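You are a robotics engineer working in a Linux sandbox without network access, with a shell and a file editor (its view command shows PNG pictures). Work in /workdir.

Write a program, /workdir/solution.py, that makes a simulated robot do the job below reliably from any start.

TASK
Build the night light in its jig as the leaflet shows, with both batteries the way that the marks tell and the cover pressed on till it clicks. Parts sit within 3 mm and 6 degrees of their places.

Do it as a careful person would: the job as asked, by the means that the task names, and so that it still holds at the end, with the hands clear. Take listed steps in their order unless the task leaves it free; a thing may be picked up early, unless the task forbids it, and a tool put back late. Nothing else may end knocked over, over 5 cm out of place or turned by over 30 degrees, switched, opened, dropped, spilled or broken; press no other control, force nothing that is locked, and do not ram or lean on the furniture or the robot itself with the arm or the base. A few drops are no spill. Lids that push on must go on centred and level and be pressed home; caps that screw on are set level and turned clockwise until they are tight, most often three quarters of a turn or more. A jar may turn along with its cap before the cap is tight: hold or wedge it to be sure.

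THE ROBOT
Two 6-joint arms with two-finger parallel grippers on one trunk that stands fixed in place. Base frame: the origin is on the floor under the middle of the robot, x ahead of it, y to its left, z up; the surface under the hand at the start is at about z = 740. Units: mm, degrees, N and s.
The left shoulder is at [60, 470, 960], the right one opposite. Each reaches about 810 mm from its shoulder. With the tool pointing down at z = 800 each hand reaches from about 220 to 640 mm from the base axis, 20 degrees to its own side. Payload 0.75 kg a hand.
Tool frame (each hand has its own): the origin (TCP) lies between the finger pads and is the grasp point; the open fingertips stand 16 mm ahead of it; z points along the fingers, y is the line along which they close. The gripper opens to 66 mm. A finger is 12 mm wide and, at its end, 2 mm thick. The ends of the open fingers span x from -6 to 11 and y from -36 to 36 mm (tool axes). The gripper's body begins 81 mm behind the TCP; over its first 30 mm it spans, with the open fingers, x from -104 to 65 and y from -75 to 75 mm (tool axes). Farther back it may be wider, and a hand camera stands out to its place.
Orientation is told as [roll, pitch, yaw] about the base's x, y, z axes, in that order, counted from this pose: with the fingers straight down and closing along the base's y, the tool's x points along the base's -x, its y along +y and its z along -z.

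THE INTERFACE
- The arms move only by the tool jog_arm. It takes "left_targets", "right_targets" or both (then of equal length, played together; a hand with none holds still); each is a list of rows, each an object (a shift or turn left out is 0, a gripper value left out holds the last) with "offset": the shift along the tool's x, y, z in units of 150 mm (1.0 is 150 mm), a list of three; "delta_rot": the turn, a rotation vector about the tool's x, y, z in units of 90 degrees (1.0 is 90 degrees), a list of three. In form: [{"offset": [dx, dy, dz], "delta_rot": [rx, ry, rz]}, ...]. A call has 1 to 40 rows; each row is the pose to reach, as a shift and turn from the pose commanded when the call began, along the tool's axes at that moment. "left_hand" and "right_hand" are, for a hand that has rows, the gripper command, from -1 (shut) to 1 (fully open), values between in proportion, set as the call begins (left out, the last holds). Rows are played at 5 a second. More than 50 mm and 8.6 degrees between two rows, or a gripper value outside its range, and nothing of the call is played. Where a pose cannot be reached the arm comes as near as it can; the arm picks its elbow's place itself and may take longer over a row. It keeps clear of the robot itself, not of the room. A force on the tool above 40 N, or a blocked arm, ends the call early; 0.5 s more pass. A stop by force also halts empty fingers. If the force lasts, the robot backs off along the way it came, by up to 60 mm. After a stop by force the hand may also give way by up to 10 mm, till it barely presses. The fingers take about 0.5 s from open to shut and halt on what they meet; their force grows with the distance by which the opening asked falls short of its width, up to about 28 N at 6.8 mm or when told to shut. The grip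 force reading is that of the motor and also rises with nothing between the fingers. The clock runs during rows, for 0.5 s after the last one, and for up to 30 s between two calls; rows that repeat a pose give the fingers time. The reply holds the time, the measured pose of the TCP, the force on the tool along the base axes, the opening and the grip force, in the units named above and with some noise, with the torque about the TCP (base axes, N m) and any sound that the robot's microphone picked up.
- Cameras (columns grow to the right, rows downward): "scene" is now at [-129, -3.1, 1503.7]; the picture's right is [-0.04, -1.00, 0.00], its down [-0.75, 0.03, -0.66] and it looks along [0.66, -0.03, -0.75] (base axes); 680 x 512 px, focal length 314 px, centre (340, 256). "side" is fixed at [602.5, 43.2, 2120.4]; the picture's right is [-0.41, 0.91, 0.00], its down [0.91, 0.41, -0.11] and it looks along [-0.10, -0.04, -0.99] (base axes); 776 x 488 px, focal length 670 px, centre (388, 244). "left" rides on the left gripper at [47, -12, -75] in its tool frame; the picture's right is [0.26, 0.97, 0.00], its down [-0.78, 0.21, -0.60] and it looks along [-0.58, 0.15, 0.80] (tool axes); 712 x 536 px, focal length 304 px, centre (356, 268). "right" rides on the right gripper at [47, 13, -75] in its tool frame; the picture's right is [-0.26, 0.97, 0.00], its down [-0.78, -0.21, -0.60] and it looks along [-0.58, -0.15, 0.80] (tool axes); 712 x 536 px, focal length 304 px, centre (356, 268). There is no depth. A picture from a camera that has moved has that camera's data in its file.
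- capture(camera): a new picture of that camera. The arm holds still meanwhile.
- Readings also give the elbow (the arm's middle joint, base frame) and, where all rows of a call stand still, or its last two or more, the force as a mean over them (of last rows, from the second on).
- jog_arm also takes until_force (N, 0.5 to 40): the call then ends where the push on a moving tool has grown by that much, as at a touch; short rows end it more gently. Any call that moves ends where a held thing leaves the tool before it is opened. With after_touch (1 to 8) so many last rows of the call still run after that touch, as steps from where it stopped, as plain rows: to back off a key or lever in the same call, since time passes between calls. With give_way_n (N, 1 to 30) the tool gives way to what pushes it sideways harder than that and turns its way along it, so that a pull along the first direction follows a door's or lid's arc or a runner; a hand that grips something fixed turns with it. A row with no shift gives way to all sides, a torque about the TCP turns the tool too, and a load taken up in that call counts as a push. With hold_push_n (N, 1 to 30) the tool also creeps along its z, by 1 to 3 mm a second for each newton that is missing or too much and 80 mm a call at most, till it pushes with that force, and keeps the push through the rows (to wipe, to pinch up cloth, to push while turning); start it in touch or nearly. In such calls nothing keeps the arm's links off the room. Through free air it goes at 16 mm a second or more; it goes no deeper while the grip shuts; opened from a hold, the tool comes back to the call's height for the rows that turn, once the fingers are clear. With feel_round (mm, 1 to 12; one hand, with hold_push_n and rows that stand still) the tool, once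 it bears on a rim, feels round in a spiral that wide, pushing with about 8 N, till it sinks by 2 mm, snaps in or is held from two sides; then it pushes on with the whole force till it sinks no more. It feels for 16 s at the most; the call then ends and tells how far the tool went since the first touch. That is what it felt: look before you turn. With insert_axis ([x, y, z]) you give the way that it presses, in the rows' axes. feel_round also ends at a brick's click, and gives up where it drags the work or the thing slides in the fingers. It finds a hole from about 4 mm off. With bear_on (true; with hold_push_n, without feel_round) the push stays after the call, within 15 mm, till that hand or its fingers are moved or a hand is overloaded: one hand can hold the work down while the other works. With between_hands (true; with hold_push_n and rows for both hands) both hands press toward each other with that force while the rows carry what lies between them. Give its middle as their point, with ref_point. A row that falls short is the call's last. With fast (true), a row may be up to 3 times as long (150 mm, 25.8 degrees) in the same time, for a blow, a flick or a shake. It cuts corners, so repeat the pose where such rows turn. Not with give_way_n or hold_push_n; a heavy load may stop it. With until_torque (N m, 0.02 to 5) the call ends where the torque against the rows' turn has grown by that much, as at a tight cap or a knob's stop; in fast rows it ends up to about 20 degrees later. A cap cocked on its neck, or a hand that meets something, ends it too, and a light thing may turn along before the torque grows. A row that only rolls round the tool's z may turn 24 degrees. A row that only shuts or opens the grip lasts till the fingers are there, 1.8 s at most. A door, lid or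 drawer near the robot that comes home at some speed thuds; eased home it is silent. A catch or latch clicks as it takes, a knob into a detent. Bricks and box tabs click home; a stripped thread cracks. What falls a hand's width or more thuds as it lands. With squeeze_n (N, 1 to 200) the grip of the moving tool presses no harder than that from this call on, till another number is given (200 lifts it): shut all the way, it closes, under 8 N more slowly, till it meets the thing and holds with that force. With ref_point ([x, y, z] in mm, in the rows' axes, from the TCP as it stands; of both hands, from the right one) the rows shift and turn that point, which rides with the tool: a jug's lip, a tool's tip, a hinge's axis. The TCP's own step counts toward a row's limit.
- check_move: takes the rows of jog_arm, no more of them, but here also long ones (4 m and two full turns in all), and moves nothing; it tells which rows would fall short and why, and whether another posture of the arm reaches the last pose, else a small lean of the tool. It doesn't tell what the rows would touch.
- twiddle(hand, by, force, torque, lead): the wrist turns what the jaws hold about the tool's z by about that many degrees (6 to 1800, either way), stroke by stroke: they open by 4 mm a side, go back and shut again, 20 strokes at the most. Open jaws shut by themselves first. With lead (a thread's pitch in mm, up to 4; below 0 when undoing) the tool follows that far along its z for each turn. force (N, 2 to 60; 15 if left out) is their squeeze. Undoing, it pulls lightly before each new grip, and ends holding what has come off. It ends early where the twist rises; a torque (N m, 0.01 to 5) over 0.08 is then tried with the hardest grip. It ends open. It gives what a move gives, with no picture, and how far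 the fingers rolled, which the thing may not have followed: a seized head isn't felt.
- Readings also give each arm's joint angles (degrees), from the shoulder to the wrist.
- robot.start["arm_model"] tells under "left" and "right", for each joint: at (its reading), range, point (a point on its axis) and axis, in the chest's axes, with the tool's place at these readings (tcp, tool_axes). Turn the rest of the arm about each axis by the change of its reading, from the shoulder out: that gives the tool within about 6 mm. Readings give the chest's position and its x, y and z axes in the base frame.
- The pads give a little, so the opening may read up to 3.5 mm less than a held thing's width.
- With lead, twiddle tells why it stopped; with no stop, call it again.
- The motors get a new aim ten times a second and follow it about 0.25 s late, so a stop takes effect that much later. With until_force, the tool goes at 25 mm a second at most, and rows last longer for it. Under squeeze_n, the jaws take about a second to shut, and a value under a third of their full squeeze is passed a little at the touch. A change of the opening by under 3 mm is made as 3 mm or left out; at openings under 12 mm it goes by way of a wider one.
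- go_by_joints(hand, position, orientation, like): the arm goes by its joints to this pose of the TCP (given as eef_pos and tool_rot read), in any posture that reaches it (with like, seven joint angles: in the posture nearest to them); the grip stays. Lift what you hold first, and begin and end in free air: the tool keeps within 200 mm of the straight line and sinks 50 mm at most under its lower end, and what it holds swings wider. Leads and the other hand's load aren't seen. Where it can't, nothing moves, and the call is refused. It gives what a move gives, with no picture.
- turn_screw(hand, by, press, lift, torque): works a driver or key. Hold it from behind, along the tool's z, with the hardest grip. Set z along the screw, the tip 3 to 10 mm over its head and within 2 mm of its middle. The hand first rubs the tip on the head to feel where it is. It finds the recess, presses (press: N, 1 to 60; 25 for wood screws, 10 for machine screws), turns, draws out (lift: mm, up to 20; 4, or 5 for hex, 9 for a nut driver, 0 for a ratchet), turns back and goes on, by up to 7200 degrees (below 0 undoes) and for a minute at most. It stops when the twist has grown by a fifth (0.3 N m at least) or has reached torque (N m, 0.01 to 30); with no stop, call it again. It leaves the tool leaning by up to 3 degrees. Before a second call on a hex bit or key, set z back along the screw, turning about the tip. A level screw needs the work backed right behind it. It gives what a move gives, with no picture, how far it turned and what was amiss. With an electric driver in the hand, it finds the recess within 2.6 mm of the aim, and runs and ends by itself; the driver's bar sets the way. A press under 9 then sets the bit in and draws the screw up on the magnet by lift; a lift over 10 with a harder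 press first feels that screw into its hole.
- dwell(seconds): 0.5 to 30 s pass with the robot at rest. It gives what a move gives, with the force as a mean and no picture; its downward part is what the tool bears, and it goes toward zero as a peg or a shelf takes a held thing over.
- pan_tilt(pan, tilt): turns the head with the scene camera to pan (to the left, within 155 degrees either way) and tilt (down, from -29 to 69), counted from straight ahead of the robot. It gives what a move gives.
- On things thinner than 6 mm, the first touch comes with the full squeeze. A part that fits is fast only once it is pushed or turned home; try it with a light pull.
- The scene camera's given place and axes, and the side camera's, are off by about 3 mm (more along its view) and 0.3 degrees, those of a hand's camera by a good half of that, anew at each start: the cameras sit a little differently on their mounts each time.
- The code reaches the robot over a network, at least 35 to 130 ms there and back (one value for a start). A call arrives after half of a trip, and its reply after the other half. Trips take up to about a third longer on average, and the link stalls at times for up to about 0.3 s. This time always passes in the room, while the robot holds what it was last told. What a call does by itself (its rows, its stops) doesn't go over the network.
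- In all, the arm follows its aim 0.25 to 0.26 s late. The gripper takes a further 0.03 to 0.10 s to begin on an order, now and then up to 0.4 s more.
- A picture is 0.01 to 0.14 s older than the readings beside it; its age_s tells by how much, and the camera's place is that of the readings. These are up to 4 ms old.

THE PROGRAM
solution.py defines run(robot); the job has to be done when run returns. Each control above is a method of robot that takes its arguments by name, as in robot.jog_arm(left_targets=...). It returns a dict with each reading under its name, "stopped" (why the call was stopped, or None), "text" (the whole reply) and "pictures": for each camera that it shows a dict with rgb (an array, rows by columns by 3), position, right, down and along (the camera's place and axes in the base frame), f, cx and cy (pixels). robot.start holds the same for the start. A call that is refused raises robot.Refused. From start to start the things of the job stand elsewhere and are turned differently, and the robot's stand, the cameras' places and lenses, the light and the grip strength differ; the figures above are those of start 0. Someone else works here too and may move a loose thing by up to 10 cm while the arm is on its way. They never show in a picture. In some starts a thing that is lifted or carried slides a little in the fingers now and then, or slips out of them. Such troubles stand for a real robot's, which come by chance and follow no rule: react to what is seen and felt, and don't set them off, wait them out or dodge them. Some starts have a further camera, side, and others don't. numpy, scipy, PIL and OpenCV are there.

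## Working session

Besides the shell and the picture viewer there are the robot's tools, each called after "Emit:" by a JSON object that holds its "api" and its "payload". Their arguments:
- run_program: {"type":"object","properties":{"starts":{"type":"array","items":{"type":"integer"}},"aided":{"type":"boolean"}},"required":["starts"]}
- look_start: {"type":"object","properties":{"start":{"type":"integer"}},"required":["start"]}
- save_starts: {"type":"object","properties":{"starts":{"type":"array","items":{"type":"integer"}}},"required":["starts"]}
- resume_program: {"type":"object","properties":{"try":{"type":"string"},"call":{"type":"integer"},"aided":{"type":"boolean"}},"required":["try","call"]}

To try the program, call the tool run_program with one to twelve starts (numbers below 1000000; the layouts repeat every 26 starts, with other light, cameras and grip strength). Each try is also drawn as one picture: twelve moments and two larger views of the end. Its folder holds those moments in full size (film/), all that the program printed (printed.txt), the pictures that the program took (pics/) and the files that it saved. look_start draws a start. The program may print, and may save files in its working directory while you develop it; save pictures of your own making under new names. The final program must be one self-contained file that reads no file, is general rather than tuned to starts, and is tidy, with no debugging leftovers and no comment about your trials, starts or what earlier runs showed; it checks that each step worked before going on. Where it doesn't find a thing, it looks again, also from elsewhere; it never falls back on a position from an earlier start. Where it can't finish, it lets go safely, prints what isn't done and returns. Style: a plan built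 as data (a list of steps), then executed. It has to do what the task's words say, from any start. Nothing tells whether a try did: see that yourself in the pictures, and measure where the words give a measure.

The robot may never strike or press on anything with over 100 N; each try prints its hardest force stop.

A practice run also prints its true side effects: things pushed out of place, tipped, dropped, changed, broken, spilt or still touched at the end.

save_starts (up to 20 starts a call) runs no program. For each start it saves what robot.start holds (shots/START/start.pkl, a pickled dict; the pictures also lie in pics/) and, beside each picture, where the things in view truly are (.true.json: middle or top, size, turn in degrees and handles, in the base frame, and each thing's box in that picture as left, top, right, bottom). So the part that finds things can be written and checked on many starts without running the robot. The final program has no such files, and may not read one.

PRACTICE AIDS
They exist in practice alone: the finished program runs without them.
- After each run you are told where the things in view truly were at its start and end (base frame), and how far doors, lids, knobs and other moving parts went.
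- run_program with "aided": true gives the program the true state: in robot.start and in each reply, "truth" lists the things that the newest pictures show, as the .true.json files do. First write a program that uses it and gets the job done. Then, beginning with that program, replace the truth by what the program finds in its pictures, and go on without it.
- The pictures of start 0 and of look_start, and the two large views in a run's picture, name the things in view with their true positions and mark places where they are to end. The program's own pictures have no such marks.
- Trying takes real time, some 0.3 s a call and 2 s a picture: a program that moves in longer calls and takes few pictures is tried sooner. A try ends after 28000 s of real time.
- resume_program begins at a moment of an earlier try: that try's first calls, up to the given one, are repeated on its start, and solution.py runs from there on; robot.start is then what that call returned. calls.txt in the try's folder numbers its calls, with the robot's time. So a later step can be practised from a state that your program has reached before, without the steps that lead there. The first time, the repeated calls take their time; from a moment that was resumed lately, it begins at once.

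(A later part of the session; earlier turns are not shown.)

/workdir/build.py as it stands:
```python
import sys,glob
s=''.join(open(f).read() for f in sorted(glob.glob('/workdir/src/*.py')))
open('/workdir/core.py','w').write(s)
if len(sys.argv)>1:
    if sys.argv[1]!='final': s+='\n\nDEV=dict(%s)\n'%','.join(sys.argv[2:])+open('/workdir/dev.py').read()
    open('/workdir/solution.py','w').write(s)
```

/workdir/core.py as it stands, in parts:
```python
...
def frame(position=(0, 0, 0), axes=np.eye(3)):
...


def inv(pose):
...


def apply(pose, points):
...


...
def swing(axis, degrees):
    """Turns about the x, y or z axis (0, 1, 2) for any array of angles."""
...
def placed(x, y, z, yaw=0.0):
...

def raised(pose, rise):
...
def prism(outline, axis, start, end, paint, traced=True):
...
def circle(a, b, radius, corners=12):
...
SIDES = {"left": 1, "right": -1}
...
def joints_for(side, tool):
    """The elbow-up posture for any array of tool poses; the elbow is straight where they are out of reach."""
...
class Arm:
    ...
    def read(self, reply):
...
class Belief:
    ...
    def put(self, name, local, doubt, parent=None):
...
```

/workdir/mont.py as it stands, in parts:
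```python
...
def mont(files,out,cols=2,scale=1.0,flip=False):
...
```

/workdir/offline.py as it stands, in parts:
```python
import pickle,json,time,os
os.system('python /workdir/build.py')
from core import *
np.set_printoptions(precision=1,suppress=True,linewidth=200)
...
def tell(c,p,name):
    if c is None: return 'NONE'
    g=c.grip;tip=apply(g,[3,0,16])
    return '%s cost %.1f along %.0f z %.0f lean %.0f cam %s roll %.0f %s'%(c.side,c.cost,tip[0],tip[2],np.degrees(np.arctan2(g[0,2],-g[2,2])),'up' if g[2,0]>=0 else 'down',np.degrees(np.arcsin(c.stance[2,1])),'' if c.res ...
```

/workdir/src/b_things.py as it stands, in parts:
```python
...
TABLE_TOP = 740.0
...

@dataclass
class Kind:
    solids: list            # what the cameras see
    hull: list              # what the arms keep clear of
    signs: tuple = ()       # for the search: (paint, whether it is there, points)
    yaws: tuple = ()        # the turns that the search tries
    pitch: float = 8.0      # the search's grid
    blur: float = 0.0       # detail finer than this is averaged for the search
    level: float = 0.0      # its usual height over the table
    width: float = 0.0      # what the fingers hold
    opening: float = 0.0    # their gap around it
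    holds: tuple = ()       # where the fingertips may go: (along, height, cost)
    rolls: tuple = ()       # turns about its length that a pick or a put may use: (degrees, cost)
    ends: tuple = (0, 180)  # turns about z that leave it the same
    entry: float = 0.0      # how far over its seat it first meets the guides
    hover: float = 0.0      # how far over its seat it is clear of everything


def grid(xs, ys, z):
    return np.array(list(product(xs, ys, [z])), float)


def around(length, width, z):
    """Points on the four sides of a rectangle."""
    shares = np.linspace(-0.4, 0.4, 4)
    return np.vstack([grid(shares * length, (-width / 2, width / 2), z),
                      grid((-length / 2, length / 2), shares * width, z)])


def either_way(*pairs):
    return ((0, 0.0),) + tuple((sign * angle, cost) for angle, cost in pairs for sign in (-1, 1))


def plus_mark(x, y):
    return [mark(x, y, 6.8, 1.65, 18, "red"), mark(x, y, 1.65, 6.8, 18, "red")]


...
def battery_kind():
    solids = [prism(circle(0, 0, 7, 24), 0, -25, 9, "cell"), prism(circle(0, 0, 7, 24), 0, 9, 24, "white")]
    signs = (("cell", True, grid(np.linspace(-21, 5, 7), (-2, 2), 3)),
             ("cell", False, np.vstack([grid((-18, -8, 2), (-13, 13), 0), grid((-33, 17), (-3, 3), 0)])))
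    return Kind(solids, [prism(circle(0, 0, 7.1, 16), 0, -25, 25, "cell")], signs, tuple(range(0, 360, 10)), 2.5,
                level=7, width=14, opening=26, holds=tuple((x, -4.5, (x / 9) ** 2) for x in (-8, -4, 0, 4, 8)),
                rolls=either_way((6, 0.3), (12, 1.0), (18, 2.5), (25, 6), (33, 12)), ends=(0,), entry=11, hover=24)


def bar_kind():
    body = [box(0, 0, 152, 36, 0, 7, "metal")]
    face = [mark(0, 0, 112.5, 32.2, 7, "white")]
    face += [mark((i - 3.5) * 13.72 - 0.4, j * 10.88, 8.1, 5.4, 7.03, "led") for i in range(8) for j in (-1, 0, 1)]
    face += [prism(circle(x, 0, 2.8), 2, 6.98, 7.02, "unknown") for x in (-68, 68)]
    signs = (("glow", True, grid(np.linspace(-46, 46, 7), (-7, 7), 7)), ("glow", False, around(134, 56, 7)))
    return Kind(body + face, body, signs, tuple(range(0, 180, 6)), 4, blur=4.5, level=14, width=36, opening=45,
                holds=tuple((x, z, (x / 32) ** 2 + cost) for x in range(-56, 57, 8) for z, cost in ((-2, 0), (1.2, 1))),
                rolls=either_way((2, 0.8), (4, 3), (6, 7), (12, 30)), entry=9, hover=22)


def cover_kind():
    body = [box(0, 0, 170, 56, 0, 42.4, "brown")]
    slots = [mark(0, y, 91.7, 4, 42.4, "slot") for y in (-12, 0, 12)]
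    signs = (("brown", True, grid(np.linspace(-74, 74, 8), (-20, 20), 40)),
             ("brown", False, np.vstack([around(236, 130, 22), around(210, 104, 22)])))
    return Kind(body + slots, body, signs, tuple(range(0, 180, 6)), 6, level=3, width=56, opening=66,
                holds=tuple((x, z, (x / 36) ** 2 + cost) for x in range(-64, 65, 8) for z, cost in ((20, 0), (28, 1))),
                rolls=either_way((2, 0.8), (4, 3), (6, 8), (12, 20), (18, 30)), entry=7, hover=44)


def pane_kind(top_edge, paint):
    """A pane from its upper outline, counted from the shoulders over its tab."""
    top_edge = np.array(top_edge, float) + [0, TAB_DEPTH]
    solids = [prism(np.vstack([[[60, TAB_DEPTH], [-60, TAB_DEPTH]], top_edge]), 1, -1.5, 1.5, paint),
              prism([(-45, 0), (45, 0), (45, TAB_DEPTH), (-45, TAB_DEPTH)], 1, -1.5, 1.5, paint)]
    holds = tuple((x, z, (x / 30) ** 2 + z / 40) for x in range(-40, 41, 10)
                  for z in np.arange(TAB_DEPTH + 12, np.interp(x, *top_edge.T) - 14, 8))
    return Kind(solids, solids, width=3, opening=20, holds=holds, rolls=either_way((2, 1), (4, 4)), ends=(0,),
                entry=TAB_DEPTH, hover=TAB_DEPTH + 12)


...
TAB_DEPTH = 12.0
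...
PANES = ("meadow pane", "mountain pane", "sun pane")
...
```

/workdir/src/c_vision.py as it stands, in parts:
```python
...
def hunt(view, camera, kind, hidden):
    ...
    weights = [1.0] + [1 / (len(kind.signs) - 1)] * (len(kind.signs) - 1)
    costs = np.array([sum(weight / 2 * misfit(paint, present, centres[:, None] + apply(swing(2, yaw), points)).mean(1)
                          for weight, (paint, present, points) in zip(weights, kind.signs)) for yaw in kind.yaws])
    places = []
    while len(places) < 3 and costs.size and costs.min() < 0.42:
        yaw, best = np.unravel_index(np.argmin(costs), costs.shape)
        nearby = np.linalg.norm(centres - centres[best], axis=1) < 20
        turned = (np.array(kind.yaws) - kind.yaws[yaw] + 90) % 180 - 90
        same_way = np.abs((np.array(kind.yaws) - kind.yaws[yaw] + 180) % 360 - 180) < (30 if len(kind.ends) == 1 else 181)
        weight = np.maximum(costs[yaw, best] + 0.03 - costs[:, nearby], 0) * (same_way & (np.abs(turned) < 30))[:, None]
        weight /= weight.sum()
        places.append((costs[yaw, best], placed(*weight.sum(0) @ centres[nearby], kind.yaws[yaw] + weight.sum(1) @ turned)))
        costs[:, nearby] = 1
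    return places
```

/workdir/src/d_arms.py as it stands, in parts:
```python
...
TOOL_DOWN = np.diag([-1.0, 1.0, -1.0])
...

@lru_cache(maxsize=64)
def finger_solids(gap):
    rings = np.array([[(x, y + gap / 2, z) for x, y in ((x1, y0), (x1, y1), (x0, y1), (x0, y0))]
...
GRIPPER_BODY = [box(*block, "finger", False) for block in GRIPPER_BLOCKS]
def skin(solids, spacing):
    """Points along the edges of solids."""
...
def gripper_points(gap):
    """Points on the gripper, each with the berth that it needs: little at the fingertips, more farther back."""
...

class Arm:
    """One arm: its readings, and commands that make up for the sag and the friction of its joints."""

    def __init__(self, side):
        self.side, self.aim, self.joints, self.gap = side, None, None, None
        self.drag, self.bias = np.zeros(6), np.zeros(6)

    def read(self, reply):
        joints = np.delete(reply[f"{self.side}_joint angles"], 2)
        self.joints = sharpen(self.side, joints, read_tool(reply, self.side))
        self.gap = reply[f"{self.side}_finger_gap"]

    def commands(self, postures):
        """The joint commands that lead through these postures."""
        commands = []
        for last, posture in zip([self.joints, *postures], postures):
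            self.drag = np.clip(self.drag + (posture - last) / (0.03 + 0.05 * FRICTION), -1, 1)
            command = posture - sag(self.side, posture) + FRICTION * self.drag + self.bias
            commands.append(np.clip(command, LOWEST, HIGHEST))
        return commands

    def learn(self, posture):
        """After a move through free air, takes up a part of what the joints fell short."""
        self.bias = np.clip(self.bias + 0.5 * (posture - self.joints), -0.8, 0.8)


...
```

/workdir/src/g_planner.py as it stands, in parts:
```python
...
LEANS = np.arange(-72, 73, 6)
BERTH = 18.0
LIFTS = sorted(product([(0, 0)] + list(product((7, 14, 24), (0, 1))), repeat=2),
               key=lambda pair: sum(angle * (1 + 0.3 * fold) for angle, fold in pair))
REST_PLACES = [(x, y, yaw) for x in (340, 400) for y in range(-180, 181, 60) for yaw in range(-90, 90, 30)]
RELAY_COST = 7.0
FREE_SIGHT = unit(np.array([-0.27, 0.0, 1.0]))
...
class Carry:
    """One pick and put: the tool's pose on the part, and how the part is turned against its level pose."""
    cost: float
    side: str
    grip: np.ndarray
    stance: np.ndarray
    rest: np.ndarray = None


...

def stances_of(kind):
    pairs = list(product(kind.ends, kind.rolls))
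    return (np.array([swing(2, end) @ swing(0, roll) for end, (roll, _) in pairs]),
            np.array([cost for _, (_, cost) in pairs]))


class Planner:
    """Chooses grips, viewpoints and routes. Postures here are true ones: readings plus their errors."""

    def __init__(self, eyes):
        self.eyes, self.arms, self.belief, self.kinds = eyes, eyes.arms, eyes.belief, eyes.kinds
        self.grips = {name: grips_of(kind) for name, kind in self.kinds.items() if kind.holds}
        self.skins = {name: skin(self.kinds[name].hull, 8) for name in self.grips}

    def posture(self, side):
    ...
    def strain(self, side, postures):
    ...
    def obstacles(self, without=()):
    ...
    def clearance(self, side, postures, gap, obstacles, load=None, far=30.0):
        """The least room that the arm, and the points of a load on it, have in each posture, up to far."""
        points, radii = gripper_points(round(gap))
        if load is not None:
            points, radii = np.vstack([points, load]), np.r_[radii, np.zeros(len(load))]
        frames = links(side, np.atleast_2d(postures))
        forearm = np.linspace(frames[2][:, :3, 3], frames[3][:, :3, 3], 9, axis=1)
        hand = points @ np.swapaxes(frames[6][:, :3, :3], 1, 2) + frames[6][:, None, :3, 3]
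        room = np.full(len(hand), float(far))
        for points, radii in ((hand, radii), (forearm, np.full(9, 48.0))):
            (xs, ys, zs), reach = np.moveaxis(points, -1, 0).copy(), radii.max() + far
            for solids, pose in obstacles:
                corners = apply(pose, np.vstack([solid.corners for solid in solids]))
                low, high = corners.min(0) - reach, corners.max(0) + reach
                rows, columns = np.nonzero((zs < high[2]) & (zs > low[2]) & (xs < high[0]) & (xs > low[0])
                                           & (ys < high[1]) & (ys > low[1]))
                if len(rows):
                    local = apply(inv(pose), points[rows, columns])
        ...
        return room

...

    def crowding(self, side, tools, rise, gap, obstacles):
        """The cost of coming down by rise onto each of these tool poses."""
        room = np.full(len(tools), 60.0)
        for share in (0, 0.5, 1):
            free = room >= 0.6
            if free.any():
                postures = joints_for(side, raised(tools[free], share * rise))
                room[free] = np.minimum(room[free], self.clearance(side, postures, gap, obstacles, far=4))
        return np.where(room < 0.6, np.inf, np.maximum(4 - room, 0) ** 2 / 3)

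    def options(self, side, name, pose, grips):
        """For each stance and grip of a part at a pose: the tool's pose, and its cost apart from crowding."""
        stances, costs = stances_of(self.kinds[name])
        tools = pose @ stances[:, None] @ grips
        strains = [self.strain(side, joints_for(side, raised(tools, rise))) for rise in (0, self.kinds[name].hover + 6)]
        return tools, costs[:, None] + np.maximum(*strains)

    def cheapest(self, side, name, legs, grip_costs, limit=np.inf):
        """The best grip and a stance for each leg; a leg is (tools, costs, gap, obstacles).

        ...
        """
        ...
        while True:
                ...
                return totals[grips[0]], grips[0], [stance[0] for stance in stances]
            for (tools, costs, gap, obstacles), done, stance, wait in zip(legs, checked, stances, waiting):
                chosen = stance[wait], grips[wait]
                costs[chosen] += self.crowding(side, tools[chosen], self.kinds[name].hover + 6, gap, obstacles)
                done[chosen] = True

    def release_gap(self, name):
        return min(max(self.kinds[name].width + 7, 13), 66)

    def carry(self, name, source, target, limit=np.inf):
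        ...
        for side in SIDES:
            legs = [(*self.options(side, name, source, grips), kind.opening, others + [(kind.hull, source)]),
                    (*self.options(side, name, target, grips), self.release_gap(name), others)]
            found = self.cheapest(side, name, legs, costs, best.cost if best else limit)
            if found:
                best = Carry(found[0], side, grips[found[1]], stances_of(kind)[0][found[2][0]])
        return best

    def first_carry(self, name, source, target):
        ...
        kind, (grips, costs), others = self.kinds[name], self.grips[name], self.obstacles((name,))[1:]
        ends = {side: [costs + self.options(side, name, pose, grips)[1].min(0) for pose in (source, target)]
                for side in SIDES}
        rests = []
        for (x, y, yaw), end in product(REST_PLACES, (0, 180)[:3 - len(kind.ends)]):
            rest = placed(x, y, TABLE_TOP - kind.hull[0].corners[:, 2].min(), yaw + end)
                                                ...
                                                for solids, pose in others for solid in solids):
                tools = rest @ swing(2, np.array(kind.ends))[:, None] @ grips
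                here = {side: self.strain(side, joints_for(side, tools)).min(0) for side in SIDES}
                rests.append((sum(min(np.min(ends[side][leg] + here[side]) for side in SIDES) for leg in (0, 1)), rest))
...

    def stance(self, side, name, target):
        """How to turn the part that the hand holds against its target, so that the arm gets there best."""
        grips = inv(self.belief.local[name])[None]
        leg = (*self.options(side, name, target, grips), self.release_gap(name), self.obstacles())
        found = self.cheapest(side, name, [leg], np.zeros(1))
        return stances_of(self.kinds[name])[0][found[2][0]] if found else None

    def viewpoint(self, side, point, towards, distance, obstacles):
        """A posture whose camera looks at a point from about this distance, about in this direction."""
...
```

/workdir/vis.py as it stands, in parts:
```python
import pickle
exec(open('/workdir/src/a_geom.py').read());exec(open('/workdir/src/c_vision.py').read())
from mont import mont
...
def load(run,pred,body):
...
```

```bash
cd /workdir && python - <<'E'
p='src/b_things.py';s=open(p).read()
s=s.replace('''    rolls: tuple = ()       # turns about its length that a pick or a put may use: (degrees, cost)
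    ends: tuple = (0, 180)  # turns about z that leave it the same
''','''    picks: tuple = ()       # how the hand may be turned against it at a pick: (poses, costs)
    puts: tuple = ()        # how it may be turned against its seat at a put
    two_ended: bool = True  # whether it is the same when turned end for end
''')
a=s.index('def either_way');b=s.index('def plus_mark')
s=s[:a]+'''def stances(rolls, ends=(0,), pivot=0.0, edge=0.0):
    """Turns end for end, and rolls (degrees, cost) about the length at the height pivot.

    They lift the part so that a point which lies edge to its side does not sink.
    """
    rolls = [(0, 0.0)] + [(sign * angle, cost) for angle, cost in rolls for sign in (-1, 1)]
    poses = [placed(0, 0, pivot + edge * np.sin(np.radians(abs(roll))), end) @ swing(0, roll) @ frame(-pivot * Z)
             for end, (roll, _) in product(ends, rolls)]
    return np.array(poses), np.array([cost for _, cost in rolls] * len(ends))


'''+s[b:]
a=s.index('    return Kind(solids, [prism(circle(0, 0, 7.1');b=s.index('def bar_kind')
s=s[:a]+'''    holds = tuple((x, z, (x / 9) ** 2 + cost) for x in (-8, -4, 0, 4, 8) for z, cost in ((-4.8, 0), (-3, 1.5)))
    rolls = ((6, 0.3), (12, 1.0), (18, 2.5), (25, 6), (33, 12))
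    return Kind(solids, [prism(circle(0, 0, 7.1, 16), 0, -25, 25, "cell")], signs, tuple(range(0, 360, 10)), 2.5,
                level=7, width=14, opening=26, holds=holds, picks=stances(rolls, edge=2), puts=stances(rolls, edge=7),
                two_ended=False, entry=11, hover=24)


'''+s[b:]
s=s.replace('''rolls=either_way((2, 0.8), (4, 3), (6, 7), (12, 30)), entry=9, hover=22)''','''picks=stances(((3, 0.5), (6, 2), (10, 6), (15, 14), (20, 25)), pivot=3.5),
                puts=stances(((2, 1), (4, 4), (6, 10)), (0, 180), edge=18), entry=9, hover=22)''')
s=s.replace('''rolls=either_way((2, 0.8), (4, 3), (6, 8), (12, 20), (18, 30)), entry=7, hover=44)''','''picks=stances(((3, 0.6), (6, 2.5), (10, 7), (14, 12), (18, 20), (22, 30)), pivot=35),
                puts=stances(((2, 1), (4, 4), (6, 10)), (0, 180), edge=28), entry=7, hover=44)''')
s=s.replace('''rolls=either_way((2, 1), (4, 4)), ends=(0,),
                entry''','''picks=stances(((2, 0.5), (4, 2), (6, 8)), pivot=6),
                puts=stances(((2, 1), (4, 5))), two_ended=False, entry''')
open(p,'w').write(s)
p='src/c_vision.py';s=open(p).read()
s=s.replace('(30 if len(kind.ends) == 1 else 181)','(181 if kind.two_ended else 30)')
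open(p,'w').write(s)
p='src/g_planner.py';s=open(p).read()
a=s.index('def stances_of');b=s.index('class Planner')
s=s[:a]+s[b:]
s=s.replace('''    def options(self, side, name, pose, grips):
        """For each stance and grip of a part at a pose: the tool's pose, and its cost apart from crowding."""
        stances, costs = stances_of(self.kinds[name])
        tools = pose @ stances[:, None] @ grips
''','''    def options(self, side, name, pose, stances, grips):
        """For each stance and grip of a part at a pose: the tool's pose, and its cost apart from crowding."""
        turns, costs = stances
        tools = pose @ turns[:, None] @ grips
''')
s=s.replace('self.options(side, name, source, grips)','self.options(side, name, source, kind.picks, grips)')
s=s.replace('self.options(side, name, target, grips), self.release_gap(name), others)','self.options(side, name, target, kind.puts, grips), self.release_gap(name), others)')
s=s.replace('stances_of(kind)[0][found[2][0]]','kind.picks[0][found[2][0]], kind.puts[0][found[2][1]]')
s=s.replace('''    stance: np.ndarray
''','''    pick: np.ndarray
    put: np.ndarray
''')
s=s.replace('''costs + self.options(side, name, pose, grips)[1].min(0) for pose in (source, target)]
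                for side in SIDES}''','''costs + self.options(side, name, pose, turns, grips)[1].min(0)
                       for pose, turns in ((source, kind.picks), (target, kind.puts))] for side in SIDES}''')
s=s.replace('(0, 180)[:3 - len(kind.ends)]','(0,) if kind.two_ended else (0, 180)')
s=s.replace('''                tools = rest @ swing(2, np.array(kind.ends))[:, None] @ grips
                here = {side: self.strain(side, joints_for(side, tools)).min(0) for side in SIDES}''','''                here = {side: self.strain(side, joints_for(side, rest @ grips)) for side in SIDES}''')
s=s.replace('''        grips = inv(self.belief.local[name])[None]
        leg = (*self.options(side, name, target, grips), self.release_gap(name), self.obstacles())''','''        grips, puts = inv(self.belief.local[name])[None], self.kinds[name].puts
        leg = (*self.options(side, name, target, puts, grips), self.release_gap(name), self.obstacles())''')
s=s.replace('return stances_of(self.kinds[name])[0][found[2][0]] if found else None','return puts[0][found[2][0]] if found else None')
open(p,'w').write(s)
s=open('offline.py').read()
s=s.replace("roll %.0f %s'","roll %.0f/%.0f %s'").replace("np.degrees(np.arcsin(c.stance[2,1]))","np.degrees(np.arcsin(c.pick[2,1])),np.degrees(np.arcsin(c.put[2,1]))")
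open('offline.py','w').write(s)
E
python build.py; (python t_plan.py 0 1 2 3 4 5 6 7 8 9 10 11 12 > /tmp/a.txt &  python t_plan.py 13 14 15 16 17 18 19 20 21 22 23 24 25 > /tmp/b.txt; wait); cat /tmp/a.txt /tmp/b.txt | awk '/==|NONE|REST|time/ || ($0 ~ /cost ([7-9]|[1-9][0-9])\./)'
```

```text
== 0 (540.0, 0.0)
== 1 (540.0, -100.0)
   light ba [550. 160. 756.] -90 left cost 12.7 along -56 z 5 lean 48 cam up roll 0/4 
   cover [ 643.  -108.   739.8] 98 right cost 21.3 along -64 z 30 lean 24 cam down roll -14/0 
== 2 (540.0, 0.0)
   first ba [532. 146. 747.] 170 left cost 3.2 along 8 z -2 lean -36 cam up roll -6/0 REST [340. 120.] -90 -> right cost 2.2 along 0 z -1 lean -24 cam up roll 0/6 
   cover [654.  302.  747.8] -111 left cost 10.4 along 24 z 30 lean -30 cam up roll 10/0 
== 3 (540.0, -100.0)
   first ba [423. 218. 752.] -3 left cost 1.0 along 0 z -4 lean -12 cam up roll 0/0 REST [340.   0.] 150 -> right cost 2.0 along 0 z -2 lean -12 cam up roll 0/6 
   light ba [550. 160. 756.] -90 left cost 3.6 along 0 z 2 lean 6 cam up roll 0/0 REST [340.   0.] -90 -> right cost 3.7 along 0 z 2 lean -12 cam up roll 0/0 
   cover [677.  275.5 744.1] -27 left cost 1.7 along 0 z 22 lean 30 cam down roll 0/0 REST [ 340. -120.] -90 -> right cost 0.1 along -8 z 21 lean 12 cam up roll 0/0 
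== 4 (540.0, 0.0)
   second b [681.  96. 747.] 64 NONE
== 5 (540.0, -100.0)
   light ba [550. 160. 756.] -90 left cost 12.7 along -56 z 5 lean 48 cam up roll 0/4 
   cover [709.8 208.9 744.9] 144 left cost 1.3 along 16 z 23 lean -36 cam up roll 0/0 REST [340. 120.] -90 -> right cost 0.3 along 0 z 22 lean -24 cam up roll 0/0 
== 6 (590.0, 0.0)
   light ba [600. 260. 756.] -90 left cost 9.3 along -56 z 5 lean 42 cam up roll 3/2 
   cover [670.  260.  747.8] -90 left cost 13.0 along -64 z 31 lean 36 cam up roll 6/2 
   sun pane [ 665.  -250.   745.7] -90 right cost 12.5 along 40 z 84 lean -54 cam up roll 4/2 
== 7 (540.0, -100.0)
   light ba [550. 160. 756.] -90 left cost 12.7 along -56 z 5 lean 48 cam up roll 0/4 
   cover [387.3  91.4 744.9] -25 left cost 0.0 along 0 z 20 lean 0 cam up roll 0/0 REST [340.   0.] -90 -> right cost 0.1 along 8 z 21 lean -12 cam up roll 0/0 
== 8 (590.0, -50.0)
   first ba [412.  53. 747.] 42 left cost 11.1 along 0 z -0 lean 36 cam up roll 0/25 
   light ba [600. 210. 756.] -90 left cost 3.8 along -8 z 2 lean 12 cam up roll 0/0 REST [400.   0.] 0 -> right cost 7.8 along -16 z 4 lean 36 cam up roll 0/-2 
   cover [470.5 220.7 746.1] -81 left cost 0.0 along 0 z 20 lean 0 cam up roll 0/0 REST [400.  60.] -60 -> right cost 4.1 along 16 z 23 lean -36 cam up roll 0/2 
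   sun pane [ 665.  -300.   745.7] -90 right cost 9.5 along 20 z 100 lean -48 cam up roll 2/2 
== 9 (540.0, 0.0)
   second b [449. -38. 747.] 36 right cost 9.6 along 0 z -3 lean 0 cam up roll 0/25 
== 10 (540.0, 0.0)
== 11 (540.0, 0.0)
   first ba [385. 226. 747.] -47 NONE
   second b [487. -14. 747.] 94 right cost 15.4 along 8 z -2 lean -12 cam up roll -25/12 
== 12 (540.0, -100.0)
   first ba [572. 321. 747.] -75 left cost 10.6 along 0 z 0 lean 42 cam down roll 0/18 
   light ba [550. 160. 756.] -90 left cost 12.7 along -56 z 5 lean 48 cam up roll 0/4 
   cover [649.  140.  747.8] -109 NONE
== 13 (540.0, 50.0)
== 14 (590.0, -50.0)
   second b [662. 211. 755.] -12 left cost 13.5 along 0 z -0 lean 30 cam up roll 6/25 
   light ba [600. 210. 756.] -90 left cost 3.8 along -8 z 2 lean 12 cam up roll 0/0 REST [400.   0.] 0 -> right cost 7.8 along -16 z 4 lean 36 cam up roll 0/-2 
   cover [454.6 209.1 744.9] 73 right cost 7.5 along -56 z 23 lean 42 cam down roll 0/0 
   sun pane [ 665.  -300.   745.7] -90 right cost 9.5 along 20 z 100 lean -48 cam up roll 2/2 
== 15 (590.0, -50.0)
   second b [491. 163. 755.] -173 left cost 1.5 along 0 z -3 lean 0 cam up roll 0/0 REST [340. 120.] -150 -> right cost 6.9 along 0 z -0 lean -36 cam down roll 0/18 
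   first ba [471.  79. 747.] -175 right cost 9.6 along -4 z -0 lean -30 cam up roll -12/6 
   light ba [600. 210. 756.] -90 left cost 4.7 along -8 z 3 lean 18 cam down roll 0/0 REST [ 340. -120.] -60 -> right cost 7.8 along 16 z 4 lean -36 cam up roll 0/2 
   sun pane [ 665.  -300.   745.7] -90 right cost 9.5 along 20 z 100 lean -48 cam up roll 2/2 
== 16 (540.0, 50.0)
   second b [736. 304. 747.] 103 NONE
== 17 (540.0, -100.0)
   light ba [550. 160. 756.] -90 left cost 3.6 along 0 z 2 lean 6 cam up roll 0/0 REST [340.   0.] -90 -> right cost 3.7 along 0 z 2 lean -12 cam up roll 0/0 
   cover [553.  342.  739.8] 2 left cost 0.0 along 0 z 20 lean 0 cam up roll 0/0 REST [340.   0.] -90 -> right cost 0.1 along 8 z 21 lean -12 cam up roll 0/0 
== 18 (540.0, 0.0)
   second b [471. 149. 752.] 105 NONE
== 19 (540.0, -100.0)
   second b [618. 276. 752.] 80 left cost 1.2 along 0 z -5 lean 0 cam up roll 0/0 REST [340.   0.] -60 -> right cost 1.8 along 0 z -1 lean -24 cam up roll 0/0 
   light ba [550. 160. 756.] -90 left cost 12.7 along -56 z 5 lean 48 cam up roll 0/4 
   cover [664.  111.  747.8] 116 left cost 8.2 along 64 z 32 lean -48 cam up roll 0/-2 
== 20 (540.0, -100.0)
   light ba [550. 160. 756.] -90 left cost 12.7 along -56 z 5 lean 48 cam up roll 0/4 
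== 21 (540.0, 0.0)
== 22 (540.0, 0.0)
   second b [432.  32. 747.] 121 left cost 1.8 along 0 z -2 lean -6 cam down roll 0/0 REST [340. -60.] 120 -> right cost 2.7 along -4 z -1 lean -24 cam up roll 0/6 
== 23 (540.0, 0.0)
   first ba [692. 266. 747.] -26 NONE
   second b [608. 252. 755.] 88 left cost 1.6 along 0 z -2 lean -12 cam up roll 0/0 REST [340. -60.] 90 -> right cost 2.2 along 0 z -1 lean -24 cam up roll 0/6 
== 24 (540.0, 0.0)
   second b [656. 128. 747.] -98 NONE
== 25 (540.0, -100.0)
   first ba [426. 258. 753.] -5 left cost 1.0 along 0 z -4 lean -12 cam up roll 0/0 REST [340. -60.] 90 -> right cost 1.8 along 0 z -1 lean -24 cam up roll 0/0 
   light ba [550. 160. 756.] -90 left cost 3.6 along 0 z 2 lean 6 cam up roll 0/0 REST [340.   0.] -90 -> right cost 3.7 along 0 z 2 lean -12 cam up roll 0/0 
   cover [688.1 248.7 744.1] 125 left cost 8.2 along 64 z 32 lean -48 cam up roll 0/-2 
```

```bash
cd /workdir && ls shots/11/pics && python - <<'E'
import cv2,json,numpy as np
from mont import mont
ims=[]
for i in (4,11,16,18,23,24,12,2,15):
    im=cv2.imread(f'shots/{i}/pics/000_scene.png');c=json.load(open(f'shots/{i}/pics/000_scene.json'))
    p=np.array([550,130,750])-c['position'];u=c['cx']+c['f']*(p@c['right'])/(p@c['along']);v=c['cy']+c['f']*(p@c['down'])/(p@c['along'])
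    crop=cv2.getRectSubPix(im,(180,120),(float(u),float(v)));crop=cv2.resize(crop,None,fx=3,fy=3,interpolation=cv2.INTER_CUBIC)
    cv2.putText(crop,str(i),(5,25),0,0.8,(0,0,255),2);ims.append(crop)
mont(ims,'v/m.png',3)
E
```

```text
000_left.json
000_left.png
000_left.true.json
000_right.json
000_right.png
000_right.true.json
000_scene.json
000_scene.png
000_scene.true.json
000_side.json
000_side.png
000_side.true.json
```

View /workdir/v/m.png

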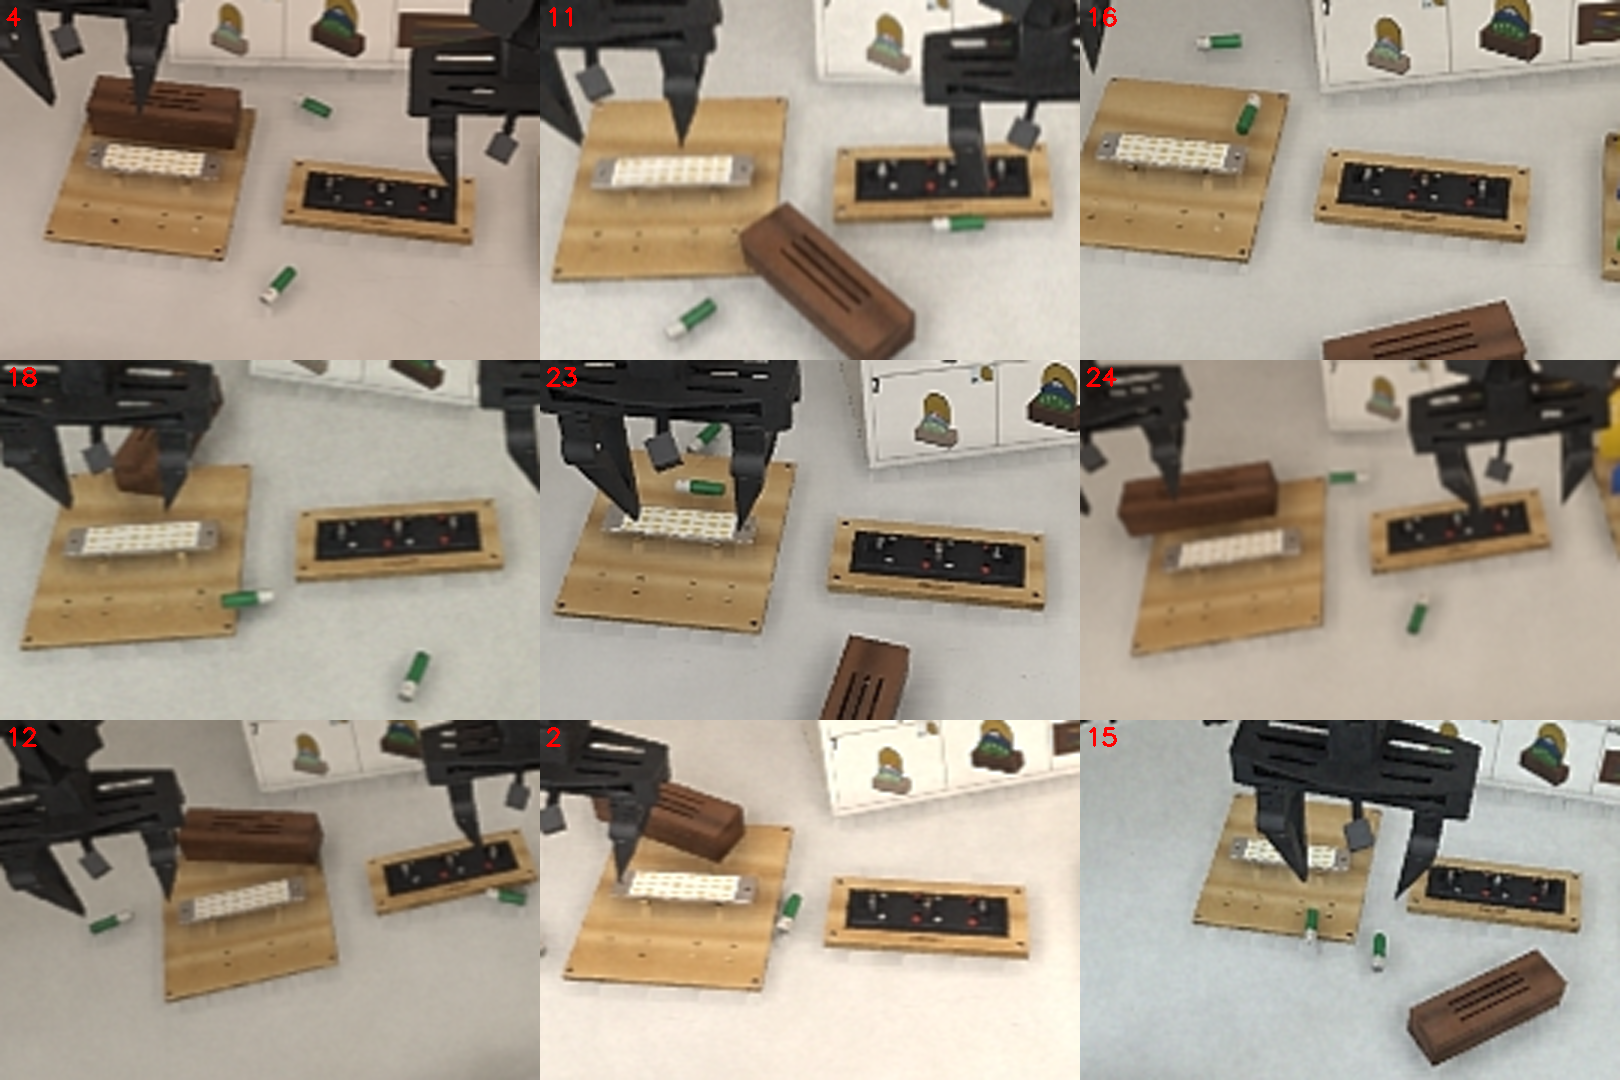

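```bash
cd /workdir && python - <<'E'
p='src/b_things.py';s=open(p).read()
s=s.replace('''    width: float = 0.0      # what the fingers hold
    opening: float = 0.0    # their gap around it
    holds: tuple = ()       # where the fingertips may go: (along, height, cost)
''','''    holds: tuple = ()       # where the fingertips may go: (along, height, turn about z, width, cost)
    margin: float = 10.0    # how much wider than that the fingers open
''')
a=s.index('    holds = tuple((x, z, (x / 9)');b=s.index('def bar_kind')
s=s[:a]+'''    holds = [(x, z, 0, 14, (x / 9) ** 2 + cost) for x in range(-16, 17, 4) for z, cost in ((-4.8, 0), (-3, 1.5))]
    holds += [(0, z, 90, 50, 3 + cost) for z, cost in ((-4.8, 0), (-3, 0.5))]
    rolls = ((6, 0.3), (12, 1.0), (18, 3), (25, 8), (33, 14))
    return Kind(solids, [prism(circle(0, 0, 7.1, 16), 0, -25, 25, "cell")], signs, tuple(range(0, 360, 10)), 2.5,
                level=7, holds=holds, picks=stances(rolls, edge=2), puts=stances(rolls, edge=7),
                two_ended=False, entry=11, hover=24)


'''+s[b:]
a=s.index('level=14, width=36');b=s.index('def cover_kind')
s=s[:a]+'''level=14, holds=holds, margin=9,
                picks=stances(((3, 0.5), (6, 2), (10, 6)), pivot=3.5),
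                puts=stances(((2, 2), (4, 9)), (0, 180), edge=18), entry=9, hover=22)


'''+s[b:]
s=s.replace('''    return Kind(body + face, body,''','''    holds = [(x, z, 0, 36, (x / 32) ** 2 + cost) for x in range(-56, 57, 8) for z, cost in ((-2, 0), (1.5, 0.5))]
    return Kind(body + face, body,''')
a=s.index('level=3, width=56');b=s.index('def pane_kind')
s=s[:a]+'''level=3, holds=holds,
                picks=stances(((3, 0.6), (6, 2.5), (10, 7), (14, 12), (18, 20), (22, 30)), pivot=25),
                puts=stances(((2, 2), (4, 9)), (0, 180), edge=28), entry=7, hover=44)


'''+s[b:]
s=s.replace('''    return Kind(body + slots, body,''','''    holds = [(x, z, 0, 56, (x / 36) ** 2 + cost) for x in range(-72, 73, 8) for z, cost in ((20, 0), (25, 0.5))]
    return Kind(body + slots, body,''')
s=s.replace('''    holds = tuple((x, z, (x / 30) ** 2 + z / 40) for x in range(-40, 41, 10)
                  for z in np.arange(TAB_DEPTH + 12, np.interp(x, *top_edge.T) - 14, 8))
    return Kind(solids, solids, width=3, opening=26, holds=holds,''','''    holds = [(x, z, 0, 3, (x / 30) ** 2 + z / 40) for x in range(-50, 51, 10)
             for z in np.arange(TAB_DEPTH + 12, np.interp(x, *top_edge.T) - 14, 10)]
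    return Kind(solids, solids, holds=holds, margin=17,''')
open(p,'w').write(s)

p='src/d_arms.py';s=open(p).read()
a=s.index('@lru_cache(maxsize=64)\ndef gripper_points');b=s.index('class Arm:')
s=s[:a]+'''def gripper_points():
    """Points on the shut gripper, their shifts for 1 mm of opening, and the berth that each needs."""
    fingers = finger_solids(0)
    moving = np.vstack([skin(fingers[::3], 4), skin(fingers[1::3] + fingers[2::3], 14)])
    points = np.vstack([moving, skin(GRIPPER_BODY, 14), grid(range(-20, 21, 20), range(-60, 61, 15), -81)])
    shifts = np.sign(points) * Y / 2 * (np.arange(len(points)) < len(moving))[:, None]
    return points, shifts, np.interp(points[:, 2], (-80, -30, 16), (5, 2, 0))


'''+s[b:]
open(p,'w').write(s)

p='src/g_planner.py';s=open(p).read()
a=s.index('@dataclass');b=s.index('class Planner')
s=s[:a]+'''@dataclass
class Carry:
    """One pick and put: the tool's pose on the part, the width that it holds, and the stance at the pick."""
    cost: float
    side: str
    grip: np.ndarray
    width: float
    pick: np.ndarray
    put: np.ndarray
    rest: np.ndarray = None


def grips_of(kind):
    """Tool poses in the part's frame, with their widths and costs. The fingertips' lowest corner is at the hold."""
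    grips = []
    for (along, height, yaw, width, cost), lean, flip in product(kind.holds, LEANS, (0, 180)):
        pose = placed(along, 0, 0, yaw) @ swing(1, lean) @ frame(axes=TOOL_DOWN) @ swing(2, flip) @ frame((-3, 0, -12))
        pose = raised(pose, height - apply(pose, [(-2, 0, 16), (8, 0, 16)])[:, 2].min())
        grips.append((pose, width, cost + (lean / 45) ** 2 + max(-pose[2, 0], 0) * 2.5))
    return [np.array(column) for column in zip(*grips)]


def release_gap(width):
    return np.clip(width + 7, 13, 66)


'''+s[b:]
s=s.replace('''        self.skins = {''','''        self.gripper = gripper_points()
        self.skins = {''')
s=s.replace('''        points, radii = gripper_points(round(gap))
        if load is not None:
            points, radii = np.vstack([points, load]), np.r_[radii, np.zeros(len(load))]
''','''        points, shifts, radii = self.gripper
        if load is not None:
            points, shifts, radii = np.vstack([points, load]), np.vstack([shifts, 0 * load]), np.r_[radii, 0 * load[:, 0]]
        points = points + np.reshape(gap, (-1, 1, 1)) * shifts
''')
s=s.replace("def crowding(self, side, tools, rise, gap, obstacles)","def crowding(self, side, tools, rise, gaps, obstacles)").replace("self.clearance(side, postures, gap, obstacles, far=4)","self.clearance(side, postures, gaps[free], obstacles, far=3)")
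s=s.replace("np.where(room < 0.6, np.inf, np.maximum(4 - room, 0) ** 2 / 3)","np.where(room < TIGHT, np.inf, np.maximum(3 - room, 0) ** 2 / 2)").replace("free = room >= 0.6","free = room >= TIGHT")
s=s.replace("BERTH = 18.0\n","BERTH, TIGHT = 18.0, -0.5\n").replace("RELAY_COST = 7.0","RELAY_COST = 5.0")
s=s.replace("(tools, costs, gap, obstacles), done","(tools, costs, gaps, obstacles), done").replace("self.kinds[name].hover + 6, gap, obstacles)\n                done","self.kinds[name].hover + 6, gaps[chosen[1]], obstacles)\n                done").replace("a leg is (tools, costs, gap, obstacles)","a leg is (tools, costs, gaps, obstacles)")
a=s.index('    def release_gap(self');b=s.index('    def viewpoint(')
s=s[:a]+'''    def opening(self, name, width):
        return np.minimum(width + self.kinds[name].margin, 66)

    def carry(self, name, source, target, limit=np.inf):
        """The best way for one hand to take a part from one pose to another."""
        kind, (grips, widths, costs), others = self.kinds[name], self.grips[name], self.obstacles((name,))
        best = None
        for side in SIDES:
            legs = [(*self.options(side, name, source, kind.picks, grips), self.opening(name, widths),
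                     others + [(kind.hull, source)]),
                    (*self.options(side, name, target, kind.puts, grips), release_gap(widths), others)]
            found = self.cheapest(side, name, legs, costs, best.cost if best else limit)
            if found:
                cost, grip, (pick, put) = found
                best = Carry(cost, side, grips[grip], widths[grip], kind.picks[0][pick], kind.puts[0][put])
        return best

    def rests(self, name):
        """Poses on free parts of the table, near the robot."""
        kind, others = self.kinds[name], self.obstacles((name,))[1:]
        for (x, y, yaw), end in product(REST_PLACES, (0,) if kind.two_ended else (0, 180)):
            rest = placed(x, y, TABLE_TOP - kind.hull[0].corners[:, 2].min(), yaw + end)
            points = apply(rest, self.skins[name])
            if points[:, 0].min() > 280 and all(solid.clearance(apply(inv(pose), points)).min() > 30
                                                for solids, pose in others for solid in solids):
                yield rest

    def first_carry(self, name, source, target):
        """The carry to make now: to the target, or to a place on the table from which that goes better."""
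        best = self.carry(name, source, target)
        limit = (best.cost if best else np.inf) - RELAY_COST
        if name in PANES or limit < 3:
            return best
        kind, (grips, widths, costs), others = self.kinds[name], self.grips[name], self.obstacles((name,))
        ends = {}
        for side, (pose, turns, gaps) in product(SIDES, ((source, kind.picks, self.opening(name, widths)),
                                                         (target, kind.puts, release_gap(widths)))):
            tools, strains = self.options(side, name, pose, turns, grips)
            usable = np.isfinite(strains.min(0))
            strains, tools = strains.min(0), tools[strains.argmin(0), np.arange(len(grips))]
            strains[usable] += np.minimum(self.crowding(side, tools[usable], 0, gaps[usable], others), 30)
            ends.setdefault(side, []).append(costs + strains)
        hopes = []
        for rest in self.rests(name):
            here = {side: self.strain(side, joints_for(side, rest @ grips)) for side in SIDES}
            hopes.append((sum(min(np.min(ends[side][leg] + here[side]) for side in SIDES) for leg in (0, 1)), rest))
        for hope, rest in sorted(hopes, key=lambda pair: pair[0])[:8]:
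            first = self.carry(name, source, rest, limit) if hope < limit else None
            second = first and self.carry(name, rest, target, limit - first.cost)
            if second:
                best, first.rest, limit = first, rest, first.cost + second.cost - 1
        return best

    def stance(self, side, name, width, target):
        """How to turn the part that the hand holds against its target, so that the arm gets there best."""
        grips, puts = inv(self.belief.local[name])[None], self.kinds[name].puts
        leg = (*self.options(side, name, target, puts, grips), release_gap(np.array([width])), self.obstacles())
        found = self.cheapest(side, name, [leg], np.zeros(1))
        return puts[0][found[2][0]] if found else None

'''+s[b:]
s=s.replace('for share in (0, 0.5, 1):\n            free','for lift in np.unique(np.linspace(0, rise, 3)):\n            free').replace('raised(tools[free], share * rise)','raised(tools[free], lift)')
open(p,'w').write(s)
s=open('offline.py').read()
s=s.replace("'%s cost %.1f along","'%s w%.0f cost %.1f along").replace("(c.side,c.cost,","(c.side,c.width,c.cost,").replace("np.arctan2(g[0,2],-g[2,2])","np.arctan2(g[0,2]+g[1,2],-g[2,2])").replace("os.system('python /workdir/build.py')\n","")
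open('offline.py','w').write(s)
E
cat > t_all.sh <<'E'
python build.py; (python t_plan.py 0 1 2 3 4 5 6 7 8 9 10 11 12 > /tmp/a.txt &  python t_plan.py 13 14 15 16 17 18 19 20 21 22 23 24 25 > /tmp/b.txt; wait); cat /tmp/a.txt /tmp/b.txt | awk '/^==/{h=$2} /NONE|REST|time/ || ($0 ~ /cost ([7-9]|[1-9][0-9])\./){print h,$0}' | sed 's/  */ /g'
E
bash t_all.sh
```

```text
Traceback (most recent call last):
  File "/workdir/t_plan.py", line 4, in <module>
    s,arms,b,k,e,p,J=setup(i);print('==',i,J)
                     ~~~~~^^^
  File "/workdir/offline.py", line 18, in setup
    arms=Arms(Fake(s));b=Belief(arms);k=make_kinds();e=Eyes(arms,b,k);p=Planner(e)
                                        ~~~~~~~~~~^^
  File "/workdir/core.py", line 340, in make_kinds
    "meadow pane": pane_kind([(x, 48.1 - 16.3 * (x / 60) ** 2) for x in range(-60, 61, 12)], "green"),
                   ~~~~~~~~~^^^^^^^^^^^^^^^^^^^^^^^^^^^^^^^^^^^^^^^^^^^^^^^^^^^^^^^^^^^^^^^^^^^^^^^^^
  File "/workdir/core.py", line 321, in pane_kind
    return Kind(solids, solids, width=3, opening=20, holds=holds, picks=stances(((2, 0.5), (4, 2), (6, 8)), pivot=6),
TypeError: Kind.__init__() got an unexpected keyword argument 'width'
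Traceback (most recent call last):
  File "/workdir/t_plan.py", line 4, in <module>
    s,arms,b,k,e,p,J=setup(i);print('==',i,J)
                     ~~~~~^^^
  File "/workdir/offline.py", line 18, in setup
    arms=Arms(Fake(s));b=Belief(arms);k=make_kinds();e=Eyes(arms,b,k);p=Planner(e)
                                        ~~~~~~~~~~^^
  File "/workdir/core.py", line 340, in make_kinds
    "meadow pane": pane_kind([(x, 48.1 - 16.3 * (x / 60) ** 2) for x in range(-60, 61, 12)], "green"),
                   ~~~~~~~~~^^^^^^^^^^^^^^^^^^^^^^^^^^^^^^^^^^^^^^^^^^^^^^^^^^^^^^^^^^^^^^^^^^^^^^^^^
  File "/workdir/core.py", line 321, in pane_kind
    return Kind(solids, solids, width=3, opening=20, holds=holds, picks=stances(((2, 0.5), (4, 2), (6, 8)), pivot=6),
TypeError: Kind.__init__() got an unexpected keyword argument 'width'
```

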